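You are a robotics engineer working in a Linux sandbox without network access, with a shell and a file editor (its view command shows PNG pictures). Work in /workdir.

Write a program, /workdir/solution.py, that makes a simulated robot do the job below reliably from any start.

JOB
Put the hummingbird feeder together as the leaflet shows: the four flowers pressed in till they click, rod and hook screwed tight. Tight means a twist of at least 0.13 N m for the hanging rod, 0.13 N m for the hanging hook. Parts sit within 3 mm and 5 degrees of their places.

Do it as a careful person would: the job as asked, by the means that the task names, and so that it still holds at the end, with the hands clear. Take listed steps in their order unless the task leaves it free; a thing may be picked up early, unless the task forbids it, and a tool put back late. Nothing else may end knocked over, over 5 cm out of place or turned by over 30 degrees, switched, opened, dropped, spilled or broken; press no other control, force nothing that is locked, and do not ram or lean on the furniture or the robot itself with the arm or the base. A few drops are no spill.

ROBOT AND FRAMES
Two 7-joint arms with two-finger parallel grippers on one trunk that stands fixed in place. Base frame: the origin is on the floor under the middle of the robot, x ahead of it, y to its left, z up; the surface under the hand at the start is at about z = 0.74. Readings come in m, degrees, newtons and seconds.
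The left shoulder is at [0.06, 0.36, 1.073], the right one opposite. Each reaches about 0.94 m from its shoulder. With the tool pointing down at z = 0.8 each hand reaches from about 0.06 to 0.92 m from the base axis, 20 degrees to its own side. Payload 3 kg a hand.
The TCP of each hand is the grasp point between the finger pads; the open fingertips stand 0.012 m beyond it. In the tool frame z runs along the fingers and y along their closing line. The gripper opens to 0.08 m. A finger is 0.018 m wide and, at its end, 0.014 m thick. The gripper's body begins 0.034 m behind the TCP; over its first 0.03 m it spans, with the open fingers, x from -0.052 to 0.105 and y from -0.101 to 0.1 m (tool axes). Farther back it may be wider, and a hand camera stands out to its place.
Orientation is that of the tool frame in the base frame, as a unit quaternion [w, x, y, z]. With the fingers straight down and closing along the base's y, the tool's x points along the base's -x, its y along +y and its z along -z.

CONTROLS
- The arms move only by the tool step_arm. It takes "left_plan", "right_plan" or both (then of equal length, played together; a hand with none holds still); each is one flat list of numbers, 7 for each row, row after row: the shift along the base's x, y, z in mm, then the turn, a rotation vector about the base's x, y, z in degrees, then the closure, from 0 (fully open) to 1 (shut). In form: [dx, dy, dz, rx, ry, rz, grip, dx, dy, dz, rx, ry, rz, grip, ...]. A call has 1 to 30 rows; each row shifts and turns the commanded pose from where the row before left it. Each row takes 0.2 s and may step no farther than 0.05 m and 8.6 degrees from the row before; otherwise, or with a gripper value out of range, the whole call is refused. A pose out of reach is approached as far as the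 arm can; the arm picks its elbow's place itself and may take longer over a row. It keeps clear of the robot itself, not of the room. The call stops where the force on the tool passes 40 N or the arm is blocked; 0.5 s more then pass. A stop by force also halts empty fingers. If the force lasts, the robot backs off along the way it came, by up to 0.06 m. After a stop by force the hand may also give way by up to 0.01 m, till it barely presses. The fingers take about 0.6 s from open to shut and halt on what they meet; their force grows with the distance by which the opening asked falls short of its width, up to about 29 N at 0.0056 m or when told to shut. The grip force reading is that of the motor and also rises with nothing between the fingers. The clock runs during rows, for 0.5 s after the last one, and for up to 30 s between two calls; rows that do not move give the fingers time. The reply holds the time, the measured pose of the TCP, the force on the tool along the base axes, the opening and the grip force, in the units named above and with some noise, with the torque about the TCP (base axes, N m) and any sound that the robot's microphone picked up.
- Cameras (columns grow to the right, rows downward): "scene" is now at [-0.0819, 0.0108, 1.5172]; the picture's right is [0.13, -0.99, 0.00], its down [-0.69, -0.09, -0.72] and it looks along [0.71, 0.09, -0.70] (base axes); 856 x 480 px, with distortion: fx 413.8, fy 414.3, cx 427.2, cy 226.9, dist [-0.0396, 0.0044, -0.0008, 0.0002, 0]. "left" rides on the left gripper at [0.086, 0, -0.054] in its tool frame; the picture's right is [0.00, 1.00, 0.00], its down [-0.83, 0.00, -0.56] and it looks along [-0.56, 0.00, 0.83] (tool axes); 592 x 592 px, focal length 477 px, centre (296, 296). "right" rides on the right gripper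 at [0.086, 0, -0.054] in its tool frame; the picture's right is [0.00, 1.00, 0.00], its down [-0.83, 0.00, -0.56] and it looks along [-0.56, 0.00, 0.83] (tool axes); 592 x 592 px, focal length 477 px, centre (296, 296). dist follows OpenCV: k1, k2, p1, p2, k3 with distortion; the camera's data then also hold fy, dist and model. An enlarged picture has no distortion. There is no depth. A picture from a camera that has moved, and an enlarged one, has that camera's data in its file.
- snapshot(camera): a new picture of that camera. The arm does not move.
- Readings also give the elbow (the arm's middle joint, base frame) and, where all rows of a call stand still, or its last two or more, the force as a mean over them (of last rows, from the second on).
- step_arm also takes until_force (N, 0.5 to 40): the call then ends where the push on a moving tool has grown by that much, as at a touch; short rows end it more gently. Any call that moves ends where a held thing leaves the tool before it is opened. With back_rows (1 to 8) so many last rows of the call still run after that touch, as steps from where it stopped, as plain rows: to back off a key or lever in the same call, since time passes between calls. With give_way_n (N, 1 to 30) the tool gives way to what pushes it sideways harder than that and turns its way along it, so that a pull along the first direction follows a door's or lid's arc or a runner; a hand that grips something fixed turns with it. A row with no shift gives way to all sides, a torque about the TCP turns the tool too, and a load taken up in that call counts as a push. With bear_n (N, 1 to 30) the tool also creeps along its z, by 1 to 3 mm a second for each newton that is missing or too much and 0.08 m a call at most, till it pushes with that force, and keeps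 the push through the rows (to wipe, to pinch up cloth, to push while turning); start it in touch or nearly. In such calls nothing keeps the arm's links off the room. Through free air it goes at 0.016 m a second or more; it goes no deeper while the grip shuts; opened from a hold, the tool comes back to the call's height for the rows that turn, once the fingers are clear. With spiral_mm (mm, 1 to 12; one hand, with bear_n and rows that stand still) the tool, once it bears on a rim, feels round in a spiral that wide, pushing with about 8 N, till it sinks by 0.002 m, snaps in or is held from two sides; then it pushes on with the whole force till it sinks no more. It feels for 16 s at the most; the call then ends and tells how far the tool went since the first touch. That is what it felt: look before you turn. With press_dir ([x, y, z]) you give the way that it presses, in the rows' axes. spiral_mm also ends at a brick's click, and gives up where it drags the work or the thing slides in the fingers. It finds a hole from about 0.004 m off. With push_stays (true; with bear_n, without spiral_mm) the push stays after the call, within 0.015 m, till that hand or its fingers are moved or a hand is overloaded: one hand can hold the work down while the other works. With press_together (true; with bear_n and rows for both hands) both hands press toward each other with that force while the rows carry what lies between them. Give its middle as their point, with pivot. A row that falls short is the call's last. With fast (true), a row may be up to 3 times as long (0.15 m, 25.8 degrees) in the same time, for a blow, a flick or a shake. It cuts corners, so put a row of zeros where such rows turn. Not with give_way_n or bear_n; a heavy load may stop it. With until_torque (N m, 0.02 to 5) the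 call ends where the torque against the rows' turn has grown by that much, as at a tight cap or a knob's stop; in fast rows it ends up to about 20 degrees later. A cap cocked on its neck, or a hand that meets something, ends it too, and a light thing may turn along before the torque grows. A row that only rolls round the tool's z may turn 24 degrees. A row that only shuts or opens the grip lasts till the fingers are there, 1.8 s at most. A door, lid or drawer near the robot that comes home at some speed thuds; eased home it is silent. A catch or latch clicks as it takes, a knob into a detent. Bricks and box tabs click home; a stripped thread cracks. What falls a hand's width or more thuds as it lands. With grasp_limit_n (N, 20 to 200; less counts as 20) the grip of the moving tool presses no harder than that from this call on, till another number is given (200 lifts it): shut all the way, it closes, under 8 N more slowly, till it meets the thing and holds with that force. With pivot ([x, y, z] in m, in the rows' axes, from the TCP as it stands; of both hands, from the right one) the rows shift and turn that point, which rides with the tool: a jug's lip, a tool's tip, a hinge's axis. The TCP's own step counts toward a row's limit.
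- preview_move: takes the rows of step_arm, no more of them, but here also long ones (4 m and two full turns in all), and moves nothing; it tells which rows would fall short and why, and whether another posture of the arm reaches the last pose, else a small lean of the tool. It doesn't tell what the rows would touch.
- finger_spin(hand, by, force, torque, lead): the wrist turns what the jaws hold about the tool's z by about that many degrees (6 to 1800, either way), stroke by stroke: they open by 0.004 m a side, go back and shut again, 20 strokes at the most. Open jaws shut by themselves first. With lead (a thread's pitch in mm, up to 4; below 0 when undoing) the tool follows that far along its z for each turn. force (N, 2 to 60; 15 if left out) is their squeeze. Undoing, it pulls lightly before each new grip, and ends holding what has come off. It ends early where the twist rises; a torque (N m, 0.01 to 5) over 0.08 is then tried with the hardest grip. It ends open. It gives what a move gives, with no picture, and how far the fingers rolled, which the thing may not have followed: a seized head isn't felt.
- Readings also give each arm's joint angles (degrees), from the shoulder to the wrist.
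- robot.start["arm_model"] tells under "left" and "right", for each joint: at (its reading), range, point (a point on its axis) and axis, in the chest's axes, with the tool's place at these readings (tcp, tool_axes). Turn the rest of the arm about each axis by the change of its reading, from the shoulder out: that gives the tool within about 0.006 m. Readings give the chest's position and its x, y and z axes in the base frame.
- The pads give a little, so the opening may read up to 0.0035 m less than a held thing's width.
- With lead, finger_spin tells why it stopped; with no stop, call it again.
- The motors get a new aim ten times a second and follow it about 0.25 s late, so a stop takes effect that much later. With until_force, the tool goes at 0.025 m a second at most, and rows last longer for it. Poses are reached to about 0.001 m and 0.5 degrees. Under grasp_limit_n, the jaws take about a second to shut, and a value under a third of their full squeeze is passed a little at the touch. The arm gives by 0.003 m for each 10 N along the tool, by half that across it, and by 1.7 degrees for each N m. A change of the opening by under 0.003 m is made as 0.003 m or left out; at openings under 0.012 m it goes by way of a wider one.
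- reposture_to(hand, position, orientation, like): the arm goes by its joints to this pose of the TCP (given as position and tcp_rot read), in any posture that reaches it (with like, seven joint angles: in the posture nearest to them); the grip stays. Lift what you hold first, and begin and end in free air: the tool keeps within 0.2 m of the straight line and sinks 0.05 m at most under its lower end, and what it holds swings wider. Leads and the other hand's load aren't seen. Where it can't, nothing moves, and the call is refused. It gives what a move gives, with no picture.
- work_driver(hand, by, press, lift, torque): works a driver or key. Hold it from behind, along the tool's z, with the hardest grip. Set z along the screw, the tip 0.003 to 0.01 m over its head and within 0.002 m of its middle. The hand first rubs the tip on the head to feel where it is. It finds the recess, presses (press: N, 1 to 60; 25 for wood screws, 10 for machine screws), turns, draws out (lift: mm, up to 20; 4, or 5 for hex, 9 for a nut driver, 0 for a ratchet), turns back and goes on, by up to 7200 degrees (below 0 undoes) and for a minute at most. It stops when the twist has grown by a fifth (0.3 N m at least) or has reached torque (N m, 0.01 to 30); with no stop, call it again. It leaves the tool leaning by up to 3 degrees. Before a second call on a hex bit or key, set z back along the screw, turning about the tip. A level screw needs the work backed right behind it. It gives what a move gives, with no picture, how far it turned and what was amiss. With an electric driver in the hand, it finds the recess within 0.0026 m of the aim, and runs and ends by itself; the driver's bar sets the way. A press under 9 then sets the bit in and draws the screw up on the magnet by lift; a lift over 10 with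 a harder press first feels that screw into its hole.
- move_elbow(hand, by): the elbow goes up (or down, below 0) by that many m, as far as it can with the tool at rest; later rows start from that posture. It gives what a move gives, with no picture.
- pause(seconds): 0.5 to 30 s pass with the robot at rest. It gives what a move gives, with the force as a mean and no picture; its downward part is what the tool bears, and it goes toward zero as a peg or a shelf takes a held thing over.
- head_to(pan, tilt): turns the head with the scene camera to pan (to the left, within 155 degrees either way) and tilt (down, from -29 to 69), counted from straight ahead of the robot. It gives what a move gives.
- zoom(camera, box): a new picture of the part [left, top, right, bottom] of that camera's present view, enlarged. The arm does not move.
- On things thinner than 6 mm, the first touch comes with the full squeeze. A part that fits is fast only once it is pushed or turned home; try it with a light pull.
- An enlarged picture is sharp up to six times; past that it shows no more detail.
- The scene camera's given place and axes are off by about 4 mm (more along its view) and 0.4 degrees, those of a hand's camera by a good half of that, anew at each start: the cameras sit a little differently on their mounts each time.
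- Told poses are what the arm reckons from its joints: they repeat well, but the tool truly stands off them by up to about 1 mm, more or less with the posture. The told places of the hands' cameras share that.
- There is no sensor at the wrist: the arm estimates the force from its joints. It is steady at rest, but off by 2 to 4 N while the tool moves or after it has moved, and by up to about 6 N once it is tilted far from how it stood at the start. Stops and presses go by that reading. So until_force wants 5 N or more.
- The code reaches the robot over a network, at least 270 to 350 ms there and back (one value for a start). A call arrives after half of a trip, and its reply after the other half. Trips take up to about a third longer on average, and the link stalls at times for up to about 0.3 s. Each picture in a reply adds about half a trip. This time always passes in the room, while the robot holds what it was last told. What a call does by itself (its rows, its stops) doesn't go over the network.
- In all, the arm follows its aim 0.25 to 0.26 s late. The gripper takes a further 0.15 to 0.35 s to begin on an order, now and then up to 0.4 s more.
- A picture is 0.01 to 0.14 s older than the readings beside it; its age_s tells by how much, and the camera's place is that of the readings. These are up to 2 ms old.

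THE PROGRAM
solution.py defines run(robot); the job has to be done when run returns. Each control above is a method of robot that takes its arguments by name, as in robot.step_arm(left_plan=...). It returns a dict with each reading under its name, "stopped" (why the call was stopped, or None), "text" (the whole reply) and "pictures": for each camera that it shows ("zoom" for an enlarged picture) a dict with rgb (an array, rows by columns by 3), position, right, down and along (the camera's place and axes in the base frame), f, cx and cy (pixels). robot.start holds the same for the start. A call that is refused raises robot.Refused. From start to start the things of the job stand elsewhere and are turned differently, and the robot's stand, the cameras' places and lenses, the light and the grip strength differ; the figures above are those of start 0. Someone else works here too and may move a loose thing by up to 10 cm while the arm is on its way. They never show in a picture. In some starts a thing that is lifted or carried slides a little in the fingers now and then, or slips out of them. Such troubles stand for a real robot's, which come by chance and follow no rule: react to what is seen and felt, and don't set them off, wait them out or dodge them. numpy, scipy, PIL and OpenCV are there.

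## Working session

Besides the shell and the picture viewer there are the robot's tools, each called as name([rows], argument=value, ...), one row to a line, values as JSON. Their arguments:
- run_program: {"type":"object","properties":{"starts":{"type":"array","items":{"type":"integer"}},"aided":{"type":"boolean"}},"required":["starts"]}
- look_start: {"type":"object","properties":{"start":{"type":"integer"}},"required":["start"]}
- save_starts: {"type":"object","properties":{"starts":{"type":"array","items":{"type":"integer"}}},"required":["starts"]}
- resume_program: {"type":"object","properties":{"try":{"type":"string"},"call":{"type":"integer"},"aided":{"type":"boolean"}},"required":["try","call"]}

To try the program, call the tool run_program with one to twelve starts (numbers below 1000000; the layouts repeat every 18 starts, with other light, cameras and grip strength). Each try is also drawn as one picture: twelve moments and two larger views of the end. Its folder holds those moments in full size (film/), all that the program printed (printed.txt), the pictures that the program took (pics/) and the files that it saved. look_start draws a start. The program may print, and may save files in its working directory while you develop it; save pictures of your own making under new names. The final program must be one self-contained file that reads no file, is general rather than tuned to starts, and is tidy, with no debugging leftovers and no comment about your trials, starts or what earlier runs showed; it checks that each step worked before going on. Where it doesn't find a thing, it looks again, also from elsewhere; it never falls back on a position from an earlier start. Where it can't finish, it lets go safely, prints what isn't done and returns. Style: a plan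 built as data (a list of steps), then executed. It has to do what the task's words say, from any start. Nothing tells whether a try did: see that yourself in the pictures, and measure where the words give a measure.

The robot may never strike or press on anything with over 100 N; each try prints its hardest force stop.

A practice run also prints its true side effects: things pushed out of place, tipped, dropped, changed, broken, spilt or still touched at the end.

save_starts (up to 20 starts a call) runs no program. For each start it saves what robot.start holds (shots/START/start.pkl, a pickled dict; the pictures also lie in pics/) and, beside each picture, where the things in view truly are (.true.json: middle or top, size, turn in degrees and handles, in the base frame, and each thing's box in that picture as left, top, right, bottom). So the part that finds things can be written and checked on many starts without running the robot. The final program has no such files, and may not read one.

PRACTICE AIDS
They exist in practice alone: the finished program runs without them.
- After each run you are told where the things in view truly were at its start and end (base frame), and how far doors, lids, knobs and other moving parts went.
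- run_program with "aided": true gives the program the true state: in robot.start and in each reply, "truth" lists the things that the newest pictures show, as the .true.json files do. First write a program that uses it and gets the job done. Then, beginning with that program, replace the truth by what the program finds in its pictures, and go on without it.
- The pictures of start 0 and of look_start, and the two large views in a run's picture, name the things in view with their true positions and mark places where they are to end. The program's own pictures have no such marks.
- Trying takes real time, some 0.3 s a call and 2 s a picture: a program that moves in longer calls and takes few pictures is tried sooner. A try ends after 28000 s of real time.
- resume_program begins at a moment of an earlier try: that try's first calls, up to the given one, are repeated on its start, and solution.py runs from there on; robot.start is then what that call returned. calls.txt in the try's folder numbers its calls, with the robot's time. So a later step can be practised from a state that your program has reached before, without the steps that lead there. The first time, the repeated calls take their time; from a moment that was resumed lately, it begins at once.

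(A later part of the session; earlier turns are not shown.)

View /workdir/v.png

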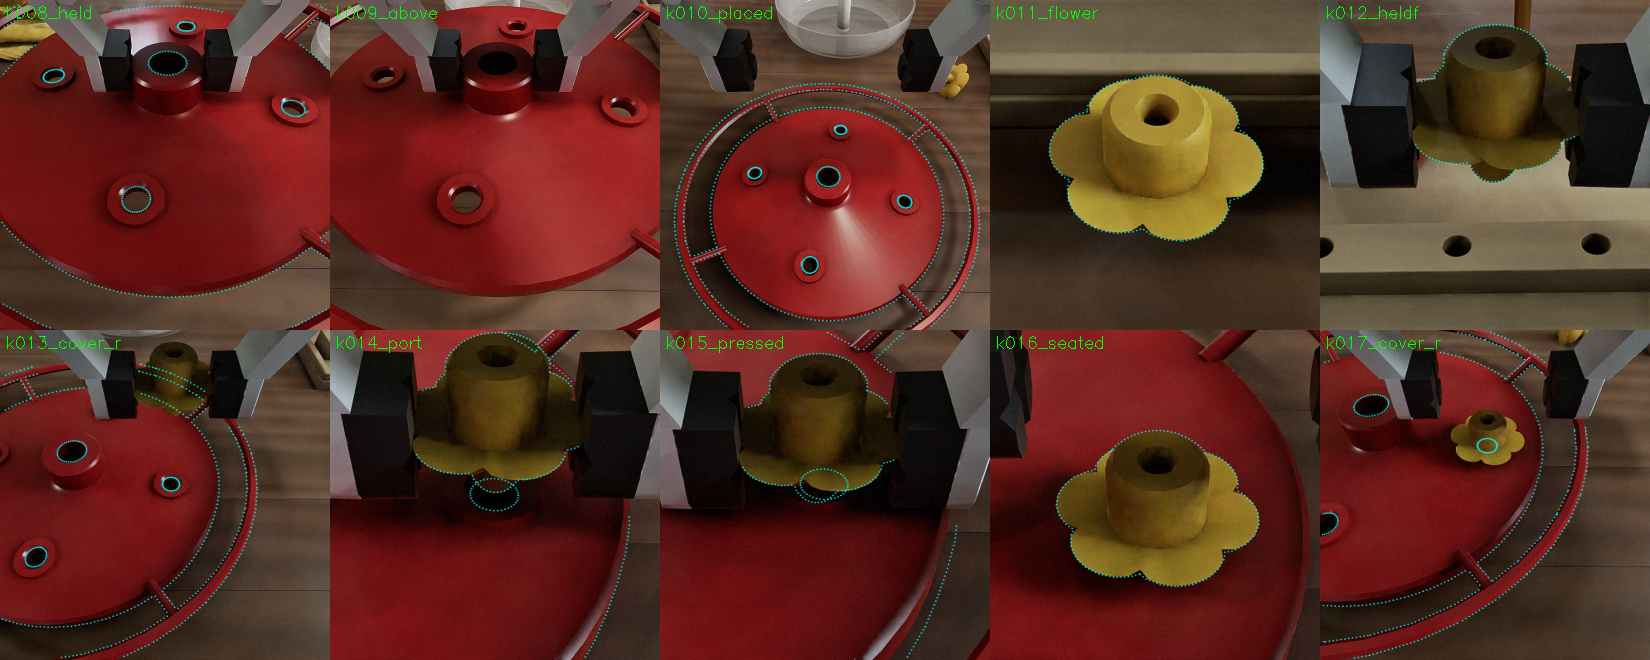

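```bash
cd /workdir; ls; ls dev runs; wc -l dev/*.py; cat dev/mk.sh; cat dev/p1_basics.py dev/p2_shapes.py
```

```text
__pycache__
dev
m0.png
m1.png
m2.png
pics
runs
shots
solution.py
start0
v.png
v1.png
v2.png
v3.png
dev:
M.pkl
M2.pkl
ML.pkl
base.py
dims.py
dims2.py
dims3.py
dv.py
feat.py
kin.py
mk.sh
mont.py
p1_basics.py
p2_shapes.py
p3_vision.py
p4_arm.py
p5_hand.py
rect.py
t.py
x1.py
x_common.py

runs:
002_start1
003_start0
003_start1
004_start0
005_start0
005_start1
006_start1
007_start1
   64 dev/base.py
   48 dev/dims.py
   27 dev/dims2.py
   41 dev/dims3.py
   12 dev/dv.py
   13 dev/feat.py
   77 dev/kin.py
   14 dev/mont.py
   94 dev/p1_basics.py
  107 dev/p2_shapes.py
  179 dev/p3_vision.py
   74 dev/p4_arm.py
  120 dev/p5_hand.py
   30 dev/rect.py
   22 dev/t.py
   41 dev/x1.py
   24 dev/x_common.py
  987 total
#!/bin/bash
cd /workdir; cat dev/p[1-5]_*.py dev/x_common.py "$@" > solution.py; python3 -m py_compile solution.py
"""Assembles the hummingbird feeder: dish, cover, four flowers, rod, ant moat, hook."""
from collections import namedtuple

import cv2
import numpy as np
from scipy.spatial import cKDTree
from scipy.spatial.transform import Rotation as Rot

MM = 0.001
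TABLE = 0.74
HANDS = ("left", "right")
X, Y, UP = np.eye(3)
DOWN = np.diag([-1., 1., -1.])


class Trouble(Exception):
    """A step did not work out."""


# ---------------------------------------------------------------- poses

def unit(v):
    return v / (np.linalg.norm(v, axis=-1, keepdims=True) + 1e-12)


def norm(v):
    return np.linalg.norm(v, axis=-1)


def turn(axis, degrees):
    return Rot.from_rotvec(np.multiply.outer(np.radians(degrees), axis)).as_matrix()


def angle(a, b):
    return np.degrees(np.arccos(np.clip(np.sum(unit(a) * unit(b), -1), -1, 1)))


def swing(a, b):
    """The shortest turn that brings direction a onto b."""
    axis = np.cross(a, b)
    return turn(unit(axis if norm(axis) > 1e-9 else np.cross(a, [.6, .8, .01])), angle(a, b))


def pose(p=(0, 0, 0), R=np.eye(3)):
    p, R = np.asarray(p, float), np.asarray(R, float)
    T = np.zeros(np.broadcast_shapes(p.shape[:-1], R.shape[:-2]) + (4, 4))
    T[..., :3, :3], T[..., :3, 3], T[..., 3, 3] = R, p, 1
    return T


def place(T):
    return T[..., :3, 3]


def axes(T):
    return T[..., :3, :3]


def axis(T):
    return T[..., :3, 2]


def inverse(T):
    return np.linalg.inv(T)


def carry(T, points):
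    """Points given in the frame T, in the frame that T is given in."""
    points = np.asarray(points, float)
    if points.ndim == 1:
        return axes(T) @ points + place(T)
    return points @ np.swapaxes(axes(T), -1, -2) + place(T)[..., None, :]


def shifted(T, by):
    return pose(place(T) + by, axes(T))


def turned(T, R, about):
    return pose(about + (R @ (place(T) - about)[..., None])[..., 0], R @ axes(T))


def difference(a, b):
    """The shift (m) and the turn (rotation vector, degrees) from pose a to pose b."""
    return place(b) - place(a), Rot.from_matrix(axes(b) @ axes(a).T).as_rotvec(degrees=True)


def skew(v):
    v = np.asarray(v, float)
    k = np.zeros(v.shape[:-1] + (3, 3))
    k[..., 0, 1], k[..., 0, 2], k[..., 1, 2] = -v[..., 2], v[..., 1], -v[..., 0]
    return k - np.swapaxes(k, -1, -2)


# ---------------------------------------------------------------- the parts, in mm, each on its own axis

def circle(radius, z, centre=(0, 0), n=32):
    a = np.linspace(0, 2 * np.pi, n, endpoint=False)
    return np.c_[centre[0] + radius * np.cos(a), centre[1] + radius * np.sin(a), np.full(n, float(z))]


def lathe(*profile, centre=(0, 0), n=32):
    """A convex body of revolution from (radius, height) pairs."""
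    return np.vstack([circle(r, z, centre, n) for r, z in profile])


def wire(path, radius):
    """Convex pieces of a round wire along a path."""
    path = np.asarray(path, float)
    along = unit(np.gradient(path, axis=0))
    rings = [p + circle(radius, 0, n=10) @ swing(UP, t).T for p, t in zip(path, along)]
    return [np.vstack(pair) for pair in zip(rings, rings[1:])]


def around(points, count):
    return [np.asarray(points, float) @ turn(UP, a).T for a in np.arange(count) * 360 / count]


def hole(radius, z, centre=(0, 0)):
    """The rim of a dark hole as a mark: points, outward directions, the way they face, feature."""
    return circle(radius, z, centre, 40), circle(1, 0, n=40), UP, "dark"


def line(start, end, outward, feature):
    return np.linspace(start, end, 24), np.tile(outward, (24, 1)), None, feature


class Shape:
    """Convex pieces that make up the outline, plus marks: further edges at which a feature drops."""

    def __init__(self, name, colour, repeat, pieces, marks=()):
        self.name, self.colour, self.repeat = name, colour, repeat
        self.pieces = [np.asarray(p, float) * MM for p in pieces]
        self.marks = [(points * MM, *rest) for points, *rest in marks]
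        corners = np.vstack(self.pieces or [mark[0] for mark in self.marks])
        self.height = corners[:, 2].max()
        self.middle = UP * self.height / 2
        self.radius = norm(corners - self.middle).max()
        self.corners = corners


def flower_shape(k=(7.8, 8.7, 12.8, 8, 4.3, 23, 9.6, 1.3, 1.0)):
    petal, out, top, knob, stem, high, low, c1, c2 = k
    petal = np.vstack([circle(petal, top, (out, 0), 20), circle(2, low + .3, (6, 0), 8)])
    return Shape("flower", "yellow", 60, [lathe((knob, low), (knob, high - c1), (knob - c1, high)),
                                          lathe((stem - c2, 0), (stem, 1.5), (stem, low)), *around(petal, 6)])


def rod_shape(k=(11, 2.7, 6.4, 6, 14.5, 19, 2.85, 10.45, 76, 94, 129)):
    foot, z1, neck, z2, z3, z4, r, knurl, k0, k1, top = k
    return Shape("rod", "yellow", 0, [lathe((foot, 0), (foot, z1), (neck, z2)), lathe((neck, z2), (neck, z3), (r, z4)),
                                      lathe((r, z4), (r, top - 1.2), (2, top)),
                                      lathe((knurl - 1, k0), (knurl, k0 + 1), (knurl, k1 - 1), (knurl - 1, k1))])


def hook_shape(k=(10.9, 14.3, 18, 2, 24.2, 15, 43, 40, -50.6)):
    nut, z1, z2, r, z3, R, zc, tip, a0 = k
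    a = np.radians(np.linspace(a0, 172, 11))
    loop = np.c_[R * np.cos(a), 0 * a, zc + R * np.sin(a)]
    path = [(0, 0, z2), (0, 0, z3), *loop, (loop[-1, 0], 0, tip)]
    return Shape("hook", "yellow", 360, [lathe((nut - 1, 0), (nut, 1), (nut, z1 - 1), (nut - 1, z1), (2.5, z2)), *wire(path, r)])


def moat_shape(k=(25, 20, 3, 21, 6.5, 25)):
    r, foot, z1, z2, tube, top = k
    return Shape("moat", "red", 0, [lathe((foot, 0), (r, z1), (r, z2), n=48), lathe((tube, 0), (tube, top))])


def cover_shape(k=(78, 7.5, 93, 17, 2.45, 14.5, 24, 51.9, 10.1, 4.55, 7.3, 7.1)):
    disc, z1, ring, zr, wr, hub, top, pr, pz, ph, hh, zs = k
    perch = circle(ring, zr, n=48)
    spokes = around(wire([(74, 0, zs), (ring, 0, zr)], 1.8)[0] @ turn(UP, 45).T, 4)
    holes = [hole(hh, top), *(hole(ph, pz, c) for c in around((pr, 0, 0), 4))]
    return Shape("cover", "red", 90, [lathe((disc, 0), (disc, z1), (hub, 14), n=64), lathe((hub, 12), (hub, top - 1), (hub - 1, top)),
                                      *wire(np.vstack([perch, perch[:1]]), wr), *spokes], holes)


def dish_shape(k=(74.1, 34, 55, 6.75, 54, 3, 64, 71, 14)):
    rim, zr, foot, post, zp, stud, top, r2, z2 = k
    return Shape("dish", "pale", 0, [lathe((foot, 0), (r2, z2), (rim, zr), n=64), lathe((post, 0), (post, zp - 2), (post - 2, zp))])


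def stud_shape(k=(2.9, 54, 64)):
    r, z0, z1 = k
    return Shape("stud", "yellow", 0, [lathe((r, z0), (r, z1 - 1.2), (r - 1, z1))])


def pads_shape(opening, k=(7.5, 9.85, -9, -5.65, 8.6, 9.17, 14, 8.1)):
    x1, z1, x2, z2, x3, y3, y4, y5 = k
    marks = []
    for side in (-1, 1):
        def at(x, y, z):
            return x, side * (opening / MM / 2 + y), z
        marks += [line(at(x1, 2, z1), at(x1, 8, z1), UP, "pad"), line(at(x2, 2, z2), at(x2, 6, z2), -X, "pad"),
                  line(at(x3, y3, -4), at(x3, y3, 8), side * Y, "dark"), line(at(7, y5, z2), at(-7, y5, z2), side * Y, "dark")]
    return Shape("pads", None, 360, [], marks)


FLOWER, ROD, HOOK, MOAT, COVER, DISH, STUD = flower_shape(), rod_shape(), hook_shape(), moat_shape(), cover_shape(), dish_shape(), stud_shape()
```

```bash
cd /workdir; cat dev/p3_vision.py dev/p4_arm.py
```

```text
# ---------------------------------------------------------------- pictures and model fitting

class View:
    """A picture, the pose of its camera (right, down, along) and the boxes that screen things from it."""

    def __init__(self, picture, camera, screens=()):
        self.camera = camera
        self.eye = place(self.camera)
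        self.rgb, self.f = picture["rgb"], picture["f"]
        self.centre = np.array([picture["cx"], picture["cy"]]) - 0.5
        self.size = np.array(self.rgb.shape[1::-1])
        self.screens = list(screens)
        self.features = {}

    def depth(self, points):
        return (points - self.eye) @ axis(self.camera)

    def project(self, points):
        local = (points - self.eye) @ axes(self.camera)
        return self.centre + self.f * local[..., :2] / np.maximum(local[..., 2:], 0.01)

    def rays(self, uv):
        flat = (np.asarray(uv, float) - self.centre) / self.f
        return np.concatenate([flat, np.ones_like(flat[..., :1])], -1) @ axes(self.camera).T

    def at_height(self, uv, z):
        rays = self.rays(uv)
        return self.eye + rays * (z - self.eye[2]) / np.minimum(rays[..., 2:], -0.02)

    def inside(self, uv, margin=2):
        return np.all((uv >= margin) & (uv <= self.size - 1 - margin), -1)

    def hidden(self, points):
        """Which points lie behind one of the boxes that screen this view."""
        hidden = np.zeros(len(points), bool)
        for frame, half in self.screens:
            start = carry(inverse(frame), self.eye)
            way = (points - self.eye) @ axes(frame)
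            way[np.abs(way) < 1e-9] = 1e-9
            a, b = (-half - start) / way, (half - start) / way
            enter, leave = np.minimum(a, b).max(1), np.maximum(a, b).min(1)
            hidden |= (enter < leave) & (enter > 0) & (enter < 1)
        return hidden

    def feature(self, name):
        """A picture in which the named colour is high; about 1 on a part and 0 on the table."""
        if name not in self.features:
            r, g, b = cv2.split(cv2.GaussianBlur(self.rgb.astype(np.float32), (0, 0), 0.8))
            if name == "yellow":
                value = (np.minimum(r, g) - b) / np.sqrt(g + b + 30) / 2.5 - 0.8
            elif name == "red":
                value = (r - 2 * g + b) / np.sqrt(r + g + 30) / 5 - 0.25
            elif name == "pale":
                value = np.log((b + 10) / (r + 10)) / 0.4 + np.log(b + 10) / 1.5
            elif name == "pad":
                value = np.log(b + 10) - 1.7 * np.log(r + 10)
            else:
                value = np.log(r + g + b + 15) * (-1 if name == "dark" else 1)
            self.features[name] = value
        return self.features[name]

    def sample(self, name, uv):
        uv = uv.astype(np.float32)
        return cv2.remap(self.feature(name), uv[..., 0], uv[..., 1], cv2.INTER_LINEAR, borderMode=cv2.BORDER_REPLICATE)


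def silhouette(shape, T, view):
    """The mask that a shape covers, and the hull of each piece (corners in space, corners in the picture)."""
    mask, hulls = np.zeros(view.size[::-1], np.uint8), []
    for piece in shape.pieces:
        points = carry(T, piece)
        uv = np.clip(view.project(points), -9000, 9000)
        order = cv2.convexHull(uv.astype(np.float32), returnPoints=False)[:, 0]
        cv2.fillConvexPoly(mask, np.round(uv[order] * 16).astype(np.int32), 1, cv2.LINE_8, 4)
        hulls.append((points[order], uv[order]))
    return mask, hulls


def along_loop(points, uv, spacing):
    """Evenly spaced points of a closed convex line, with their outward normals in the picture."""
    steps = np.roll(uv, -1, 0) - uv
    lengths = norm(steps) + 1e-9
    ends = np.cumsum(lengths)
    at = np.arange(spacing / 2, ends[-1], max(spacing, ends[-1] / 600))
    i = np.searchsorted(ends, at)
    share = ((at - ends[i]) / lengths[i] + 1)[:, None]
    normals = unit(steps[i][:, ::-1] * [1, -1])
    normals *= np.sign(np.sum(normals * (uv[i] - uv.mean(0))))
    return points[i] + share * (np.roll(points, -1, 0) - points)[i], normals


def edges(shape, T, view):
    """The visible edges of a shape as (points, normals, feature)."""
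    groups = []
    if shape.pieces:
        mask, hulls = silhouette(shape, T, view)
        spacing = np.clip(np.sqrt(mask.sum()) / 40, 2, 7)
        points, normals = map(np.vstack, zip(*(along_loop(*hull, spacing) for hull in hulls)))
        beyond = np.clip(np.round(view.project(points) + 2 * normals).astype(int), 0, view.size - 1)
        free = mask[beyond[:, 1], beyond[:, 0]] == 0
        groups.append((points[free], normals[free], shape.colour))
    for points, outward, facing, feature in shape.marks:
        points = carry(T, points)
        if facing is None or unit(view.eye - points[0]) @ axes(T) @ facing > 0.3:
            uv = view.project(points)
            normals = unit(np.gradient(uv, axis=0)[:, ::-1] * [1, -1])
            out = view.project(points + outward @ axes(T).T * MM) - uv
            groups.append((points, normals * np.sign(np.sum(normals * out, 1, keepdims=True)), feature))
    for points, normals, feature in groups:
        keep = view.inside(view.project(points), 3) & ~view.hidden(points)
        if keep.any():
            yield points[keep], normals[keep], feature


def find_edges(view, feature, uv, normals, reach):
    """How far along each normal the feature drops (pixels), and how clearly."""
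    step = max(0.7, reach / 10)
    at = np.arange(-14, 15) * step
    values = view.sample(feature, uv[:, None] + at[:, None] * normals[:, None])
    if feature in ("yellow", "red"):
        values = np.tanh(1.5 * (values - 0.4)) / 1.5
    kernel = np.array([.25, .4, .35, 0, -.35, -.4, -.25])
    drop = np.lib.stride_tricks.sliding_window_view(values, 7, axis=1) @ kernel
    at = at[3:-3]
    best = np.argmax((drop * np.exp(-0.5 * (at / (9 * step)) ** 2))[:, 1:-1], 1) + 1
    rows = np.arange(len(uv))
    a, b, c = drop[rows, best - 1], drop[rows, best], drop[rows, best + 1]
    fraction = np.clip((a - c) / (2 * np.minimum(a - 2 * b + c, -1e-6)), -1, 1)
    return at[best] + fraction * step, np.clip((b - 0.06) / 0.2, 0, 1)


def match(shape, T, view, reach):
    """Edge points of the shape, the direction in space that each one measures, its miss (m), its clearness."""
    found = []
    for points, normals, feature in edges(shape, T, view):
        uv, scale = view.project(points), view.depth(points) / view.f
        offset, clear = find_edges(view, feature, uv, normals, reach / scale.mean())
        slope = np.sum(normals * (uv - view.centre), 1) / view.f
        found.append((points, np.c_[normals, -slope] @ axes(view.camera).T, offset * scale, clear))
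    return [np.concatenate(column) for column in zip(*found)]


Fit = namedtuple("Fit", "pose score")
FREE = (10, 10, 10, 30, 30, 30)
STANDING = (10, 10, 2, 0.3, 0.3, 30)


def fit(shape, start, views, doubt=FREE, frame=np.eye(3), reaches=(4, 3, 2, 1.5, 1, 0.7, 0.7)):
    """Refines a pose on the edges in the views. `doubt` (mm, degrees, along `frame`) ties it to the start.

    The score is the share of the outline that lies on a clear edge, in the worst view.
    """
    T, score = start, 0.
    basis = np.kron(np.eye(2), frame)
    tie = basis @ np.diag(1 / np.r_[np.array(doubt[:3]) * MM, np.radians(doubt[3:])] ** 2) @ basis.T
    for reach in np.array(reaches) * MM:
        middle = carry(T, shape.middle)
        back = np.r_[carry(start, shape.middle) - middle, np.radians(difference(T, start)[1])]
        H, g, scores = tie.copy(), tie @ back, []
        for view in views:
            found = match(shape, T, view, reach)
            if not found or len(found[0]) < 12:
                continue
            points, way, miss, clear = found
            pixel = view.depth(middle) / view.f
            weight = clear / (1 + (miss / max(0.35 * reach, pixel)) ** 2) ** 2
            J = np.c_[way, np.cross(points - middle, way)]
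            weight *= 40 / len(miss) / max(0.15 * MM, 0.15 * reach, pixel) ** 2
            H += J.T @ (J * weight[:, None])
            g += J.T @ (miss * weight)
            scores.append(np.mean(clear * (np.abs(miss) < max(0.45 * MM, 1.3 * pixel))))
        if not scores:
            return Fit(T, 0.)
        step = np.linalg.solve(H, g)
        T = shifted(turned(T, Rot.from_rotvec(step[3:]).as_matrix(), middle), step[:3])
        score = min(scores)
    return Fit(T, score)


# ---------------------------------------------------------------- arms

class Arm:
    """Kinematics of one arm, for whole batches of postures (degrees)."""
    EASY = np.array([0., 15., 0., 110., 0., 65., -45.])

    def __init__(self, model, chest):
        self.at = np.array(model["at"], float)
        self.low, self.high = np.array(model["range"], float).T
        self.points = np.array(model["point"], float) + chest
        axes = np.array(model["axis"], float)
        self.axes = axes / np.linalg.norm(axes, axis=1, keepdims=True)
        self.tcp = np.array(model["tcp"], float) + chest
        self.tool = Rot.from_matrix(np.array(model["tool_axes"], float).T).as_matrix()
        self.shoulder = self.points[0]

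    def forward(self, q):
        """Tool place, tool axes, and a point and the axis of every joint."""
        angles = np.radians(np.atleast_2d(q) - self.at)
        n = len(angles)
        R, t = np.tile(np.eye(3), (n, 1, 1)), np.zeros((n, 3))
        points, axes = np.zeros((n, 7, 3)), np.zeros((n, 7, 3))
        for j in range(7):
            points[:, j], axes[:, j] = R @ self.points[j] + t, R @ self.axes[j]
            k, a = skew(self.axes[j]), angles[:, j, None, None]
            R = R @ (np.eye(3) + np.sin(a) * k + (1 - np.cos(a)) * (k @ k))
            t = points[:, j] - R @ self.points[j]
        return R @ self.tcp + t, R @ self.tool, points, axes

    def solve(self, p, R, seed, rounds=50):
        """Postures near the seeds that reach the poses, and whether they do."""
        p, R = np.reshape(p, (-1, 3)), np.reshape(R, (-1, 3, 3))
        q = np.array(np.broadcast_to(seed, (len(p), 7)), float)
        weight = np.array([1, 1, 1, .3, .3, .3])
        for i in range(rounds + 1):
            p0, R0, points, axes = self.forward(q)
            turn = Rot.from_matrix(R @ R0.transpose(0, 2, 1)).as_rotvec()
            error = np.hstack([p - p0, turn]) * weight
            if i == rounds:
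                break
            J = np.concatenate([np.cross(axes, p0[:, None] - points), axes], 2)
            J = J.transpose(0, 2, 1) * weight[:, None]
            inverse = J.transpose(0, 2, 1) @ np.linalg.inv(J @ J.transpose(0, 2, 1) + 2e-4 * np.eye(6))
            step = np.degrees(inverse @ error[..., None])[..., 0]
            if i < rounds - 8:
                wish = (self.EASY - q) * [.02, 0, .08, 0, .05, 0, 0]
                wish += 0.5 * (np.clip(q, self.low + 25, self.high - 25) - q)
                step += wish - (inverse @ (J @ wish[..., None]))[..., 0]
            step *= np.minimum(1, 15 / (np.abs(step).max(1, keepdims=True) + 1e-9))
            q = np.clip(q + step, self.low + 1, self.high - 1)
        return q, np.linalg.norm(error, axis=1) < 1.5e-3

    def posture(self, p, R):
        """An elbow-up posture for every pose, and its room to the joint limits (degrees; below 0: none)."""
        p, R = np.reshape(p, (-1, 3)), np.reshape(R, (-1, 3, 3))
        best, room = np.zeros((len(p), 7)), np.full(len(p), -1.)
        for last in (-45., -150., 60.):
            todo = np.flatnonzero(room < 20)
            if not len(todo):
                break
            seed = self.EASY.copy()
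            seed[6] = last
            q, ok = self.solve(p[todo], R[todo], seed)
            new = np.where(ok, self.room(q), -1.)
            better = new > room[todo]
            best[todo[better]], room[todo[better]] = q[better], new[better]
        return best, room

    def room(self, q):
        gaps = np.minimum(q - self.low, self.high - q)
        gaps[..., 3] = np.minimum(gaps[..., 3], q[..., 3] - 30)
        return gaps.min(-1)
```

```bash
cd /workdir; cat dev/p5_hand.py dev/x_common.py dev/x1.py dev/dv.py dev/mont.py
```

```text
CAMERA = pose([0.086, 0, -0.054], turn(Y, -34.32) @ turn(UP, 90))
FOCAL, PIXELS = 476.7, 592
STILL = (np.zeros(3), np.zeros(3))


def box(x, y, z):
    """Centre and half size of a box given by its spans in mm."""
    spans = np.array([x, y, z], float) * MM
    return spans.mean(1), np.abs(spans[:, 1] - spans[:, 0]) / 2


def gripper_boxes(opening):
    """The gripper in its tool frame: two pads, two shanks, body, camera and wrist."""
    w = opening / MM / 2
    return [*(box((-9, 9), (s * w, s * (w + 14)), (-6, 12)) for s in (-1, 1)),
            *(box((-11, 11), (s * (w + 7), s * (w + 26)), (-34, -6)) for s in (-1, 1)),
            box((-23, 23), (-103, 103), (-60, -34)), box((-33, 33), (-105, 105), (-110, -55)),
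            box((-53, -25), (-19, 19), (-86, -45)), box((70, 110), (-17, 17), (-84, -44)),
            box((25, 80), (-8, 8), (-105, -68)), box((-48, 48), (-48, 48), (-250, -100)),
            box((-48, 48), (-95, 95), (-160, -105))]


class Hand:
    """One arm with its gripper and camera."""

    def __init__(self, link, name):
        self.link, self.name = link, name
        self.arm = Arm(link.state["arm_model"][name], np.array(link.state["chest position"]))
        self.mount = CAMERA
        self.closure = 1 - min(self.opening, 0.08) / 0.08

    def read(self, what):
        return np.array(self.link.state[f"{self.name}_{what}"], float)

    @property
    def pose(self):
        w, *xyz = self.read("tcp_rot")
        return pose(self.read("position"), Rot.from_quat([*xyz, w]).as_matrix())

    @property
    def opening(self):
        return float(self.read("opening"))

    def rows(self, rows, **options):
        """Plays rows of (shift in m, turn in degrees) with the grip as it is."""
        plan = [float(v) for shift, spin in rows for v in (*(np.asarray(shift) / MM), *spin, self.closure)]
        return self.link.call("step_arm", **{f"{self.name}_plan": plan}, **options)

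    def step(self, shift, spin=(0, 0, 0), pace=0.03, **options):
        """A straight move; `pace` is the longest row."""
        count = int(max(1, np.ceil(norm(shift) / pace), np.ceil(norm(spin) / 7)))
        rows = [(np.divide(shift, count), np.divide(spin, count))] * count + [STILL] * 2
        for first in range(0, len(rows), 30):
            reply = self.rows(rows[first:first + 30], **options)
            if reply["stopped"]:
                break
        return reply

    def move(self, T, **options):
        return self.step(*difference(self.pose, T), **options)

    def settle(self, T):
        """Moves to a pose nearby and trims what is left."""
        for _ in range(3):
            self.move(T)
            shift, spin = difference(self.pose, T)
            if norm(shift) < 0.3 * MM and norm(spin) < 0.25:
                break

    def jaws(self, opening, force=200):
        self.closure = float(np.clip(1 - opening / 0.08, 0, 1))
        return self.rows([STILL], grasp_limit_n=force)

    def repose(self, T, q):
        x, y, z, w = Rot.from_matrix(axes(T)).as_quat()
        return self.link.call("reposture_to", hand=self.name, position=place(T).tolist(),
                              orientation=[float(v) for v in (w, x, y, z)], like=[float(v) for v in q])

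    def screens(self):
        return [(self.pose @ pose(centre), half + 0.5 * MM) for centre, half in gripper_boxes(self.opening)[:4]]

    def look(self, centre=None, radius=None, screens=()):
        """A picture; with a centre, enlarged to show that much around it."""
        camera = self.pose @ self.mount
        if centre is None:
            picture = self.link.call("snapshot", camera=self.name)["pictures"][self.name]
        else:
            local = carry(inverse(camera), centre)
            half = np.clip(FOCAL * radius * norm(local) / local[2] ** 2, 50, PIXELS / 2)
            middle = np.clip(PIXELS / 2 + FOCAL * local[:2] / local[2], half, PIXELS - half)
            corners = [int(round(v)) for v in (*(middle - half), *(middle + half))]
            picture = self.link.call("zoom", camera=self.name, box=corners)["pictures"]["zoom"]
        return View(picture, camera, self.screens() + list(screens))

    def calibrate(self):
        """Finds how the camera sits on the gripper from the edges of the finger pads."""
        self.mount = CAMERA
        view, pads = self.look(), pads_shape(self.opening)
        view.screens = []
        starts = [shifted(self.pose, axes(view.camera) @ way * 4 * MM) for way in (0 * X, X, -X, Y, -Y)]
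        best = max((fit(pads, T, [view], (5, 5, 5, .3, .3, .3)) for T in starts), key=lambda f: f.score)
        self.mount = inverse(best.pose) @ view.camera
        return best.score


class Link:
    """The robot and its latest readings."""

    def __init__(self, robot):
        self.robot, self.state = robot, dict(robot.start)

    def call(self, control, **arguments):
        try:
            reply = getattr(self.robot, control)(**arguments)
        except self.robot.Refused as refusal:
            raise Trouble(f"{control} was refused: {refusal}") from refusal
        self.state.update(reply)
        return reply


import pickle
np.set_printoptions(precision=4,suppress=True,linewidth=160)
def brief(r,h):
    keep=[l for l in r['text'].split('\n') if not l.startswith(('left','right','chest','head')) or l.startswith(tuple(h+'_'+k for k in('pos','force','wrist','open','finger')))]
    return ' | '.join(keep).replace(h+'_','')
NS=[0]
def keep(view,name,items=()):
    NS[0]+=1
    pickle.dump(dict(pic=dict(rgb=view.rgb,f=view.f,cx=view.centre[0]+.5,cy=view.centre[1]+.5),camera=view.camera,screens=view.screens,items=[(s.name,T) for s,T in items]),open(f'k{NS[0]:03d}_{name}.pkl','wb'))
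    im=view.rgb[:,:,::-1].copy()
    for shape,T in items:
        for pts,n,ft in edges(shape,T,view):
            for u in view.project(pts): cv2.circle(im,tuple(np.round(u*16).astype(int)),12,(255,255,0),-1,cv2.LINE_AA,4)
    cv2.imwrite(f'k{NS[0]:03d}_{name}.png',im)
def setup(robot):
    L=Link(robot); H={h:Hand(L,h) for h in HANDS}
    return L,H['left'],H['right']
def truth(L,name): return [t for t in L.state['truth'] if name in t['name']]
def goto(h,T):
    q,room=h.arm.posture(place(T),axes(T)); assert room[0]>0,('unreachable',place(T)); h.repose(T,q[0])
def see(h,shape,T,name,doubt=FREE,radius=None,**kw):
    v=h.look(carry(T,shape.middle),radius or shape.radius*1.3+0.004); f=fit(shape,T,[v],doubt,**kw); keep(v,name,[(shape,f.pose)])
    print(name,place(f.pose),axis(f.pose),round(f.score,2)); return f.pose
def down(yaw=0,tilt=0): return turn(UP,yaw)@turn(Y,-tilt)@DOWN
def run(robot):
    L,l,r=setup(robot)
    T0={n:truth(L,n) for n in('dish','cover','flower')}
    print(l.calibrate(),r.calibrate())
    r.move(pose([.45,-.42,1.0],DOWN))
    D=pose(T0['dish'][0]['centre'][:2]+[TABLE])
    l.move(pose(place(D)+[0,0,.13],down(-15)))
    D=see(l,DISH,D,'dish',STANDING); S=see(l,STUD,pose(place(D)),'stud',(5,5,.3,.1,.1,.1),radius=0.05)
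    l.jaws(0.04); G=pose(place(D)+[0,0,.047],down(-15)); l.move(shifted(G,UP*.02)); print('err',difference(l.pose,shifted(G,UP*.02))); l.settle(G); print('err',difference(l.pose,G))
    print(brief(l.jaws(0),'left'))
    print(brief(l.step(UP*.04),'left')); print(brief(L.call('pause',seconds=.5),'left'))
    W=np.array([.57,.14,TABLE]); l.move(pose(W+[0,0,.087],down(-15))); keep(l.look(),'carry')
    l.step(-UP*.032); print(brief(l.step(-UP*.012,until_force=6),'left')); l.jaws(0.06); l.step(UP*.07)
    D=see(l,DISH,pose(W),'dish2',STANDING); S=see(l,STUD,pose(place(D)),'stud2',(5,5,.3,.1,.1,.1),radius=0.05)
    t=T0['cover'][0]
    for _ in range(3):
        C=pose(t['centre'][:2]+[TABLE],turn(UP,t['yaw']))
        l.move(pose(place(C)+[0,0,.12],DOWN)); C=see(l,COVER,C,'cover',STANDING)
        G=pose(place(C)+[0,0,.0265],DOWN); l.move(shifted(G,UP*.02)); C=see(l,COVER,C,'cover',STANDING)
        L.call('snapshot',camera='scene'); L.call('pause',seconds=.5); t=truth(L,'cover')[0]; print(t)
        if norm(place(C)[:2]-t['centre'][:2])<.003: break
    G=pose(place(C)+[0,0,.0265],DOWN); l.settle(G); print('err',difference(l.pose,G))
    print(brief(l.jaws(0),'left')); g=inverse(l.pose)@C
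    l.step(UP*.085); print(brief(L.call('pause',seconds=.5),'left')); g=inverse(l.pose)@see(l,COVER,l.pose@g,'held',(3,3,3,3,3,3)); print(g)
    E=pose(place(D)+[0,0,.075],axes(C)); l.move(E@inverse(g)); l.settle(E@inverse(g)); keep(l.look(),'above')
    print(brief(l.step(-UP*.055,until_force=6,pace=.004),'left')); print('cover at',place(l.pose@g))
    print(brief(l.step(-UP*.008,until_force=15,pace=.002),'left')); print('cover at',place(l.pose@g))
    C=l.pose@g; l.jaws(0.06); l.step(UP*.07); C=see(l,COVER,C,'placed')
    l.move(pose([.45,.45,1.0],DOWN))
    t=[t for t in T0['flower'] if t['tilt']==0][0]; F=pose(t['centre'][:2]+[TABLE],turn(UP,20))
    r.move(pose(place(F)+[0,0,.18],DOWN)); r.jaws(0.04); r.move(pose(place(F)+[0,0,.06],DOWN)); F=see(r,FLOWER,F,'flower',(5,5,1,1,1,30))
    G=pose(place(F)+[0,0,.0258],DOWN); r.move(shifted(G,UP*.012));print('err',difference(r.pose,shifted(G,UP*.012))); r.settle(G); print('err',difference(r.pose,G),r.read('force')); print(brief(r.jaws(0),'right')); g=inverse(r.pose)@F
    r.step(UP*.1); g=inverse(r.pose)@see(r,FLOWER,r.pose@g,'heldf',(2,2,2,5,5,10)); print(g)
    port=carry(C,[.052,0,.01]); r.move(pose(port+[0,0,.06],DOWN)); C=see(r,COVER,C,'cover_r',(5,5,2,.3,.3,3)); port=carry(C,[.052,0,.01])
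    E=pose(port+UP*.004,axes(r.pose@g)); r.settle(E@inverse(g)); keep(r.look(port,.03),'port',[(COVER,C),(FLOWER,r.pose@g)])
    for i in range(28):
        rep=r.step(-UP*.001)
        print('tip',(place(r.pose@g)-port)[2].round(4),brief(rep,'right'))
        if r.read('force')[2]>30 or 'click' in rep['text']: break
    keep(r.look(port,.03),'pressed',[(COVER,C),(FLOWER,r.pose@g)])
    F=r.pose@g; r.jaws(0.04); r.step(UP*.04); F=see(r,FLOWER,F,'seated'); C=see(r,COVER,C,'cover_r',(5,5,2,.3,.3,3)); print(place(inverse(C)@F)); r.step(UP*.1)
import sys,pickle,glob,os
sys.path.insert(0,'/workdir/dev')
for f in sorted(glob.glob('/workdir/dev/p[1-8]_*.py')): exec(compile(open(f).read(),f,'exec'))
from mont import mont
np.set_printoptions(precision=4,suppress=True,linewidth=160)
def load(f): return pickle.load(open(f,'rb'))
def draw(view,items,crop=None):
    im=(255*(view.rgb[:,:,::-1]/255.)**0.8).astype(np.uint8).copy()
    for shape,T in items:
        for pts,n,ft in edges(shape,T,view):
            for u in view.project(pts): cv2.circle(im,tuple(np.round(u*16).astype(int)),12,(255,255,0),-1,cv2.LINE_AA,4)
    return im
import sys,cv2,numpy as np,os
def mont(files,out='/workdir/v.png',cols=3,size=592,flip=True):
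    ims=[]
    for f in files:
        im=cv2.imread(f) if isinstance(f,str) else f
        if flip: im=im[::-1,::-1].copy()
        s=size/max(im.shape[:2]); im=cv2.resize(im,None,fx=s,fy=s,interpolation=cv2.INTER_AREA)
        c=np.zeros((size,size,3),np.uint8); c[:im.shape[0],:im.shape[1]]=im[:size,:size]
        if isinstance(f,str): cv2.putText(c,os.path.basename(f)[:-4],(5,18),0,0.55,(0,255,0),1)
        ims.append(c)
    while len(ims)%cols: ims.append(np.zeros_like(ims[0]))
    cv2.imwrite(out,np.vstack([np.hstack(ims[i:i+cols]) for i in range(0,len(ims),cols)]))
if __name__=='__main__':
    mont(sys.argv[4:],cols=int(sys.argv[1]),size=int(sys.argv[2]),flip=sys.argv[3]=='1')
```

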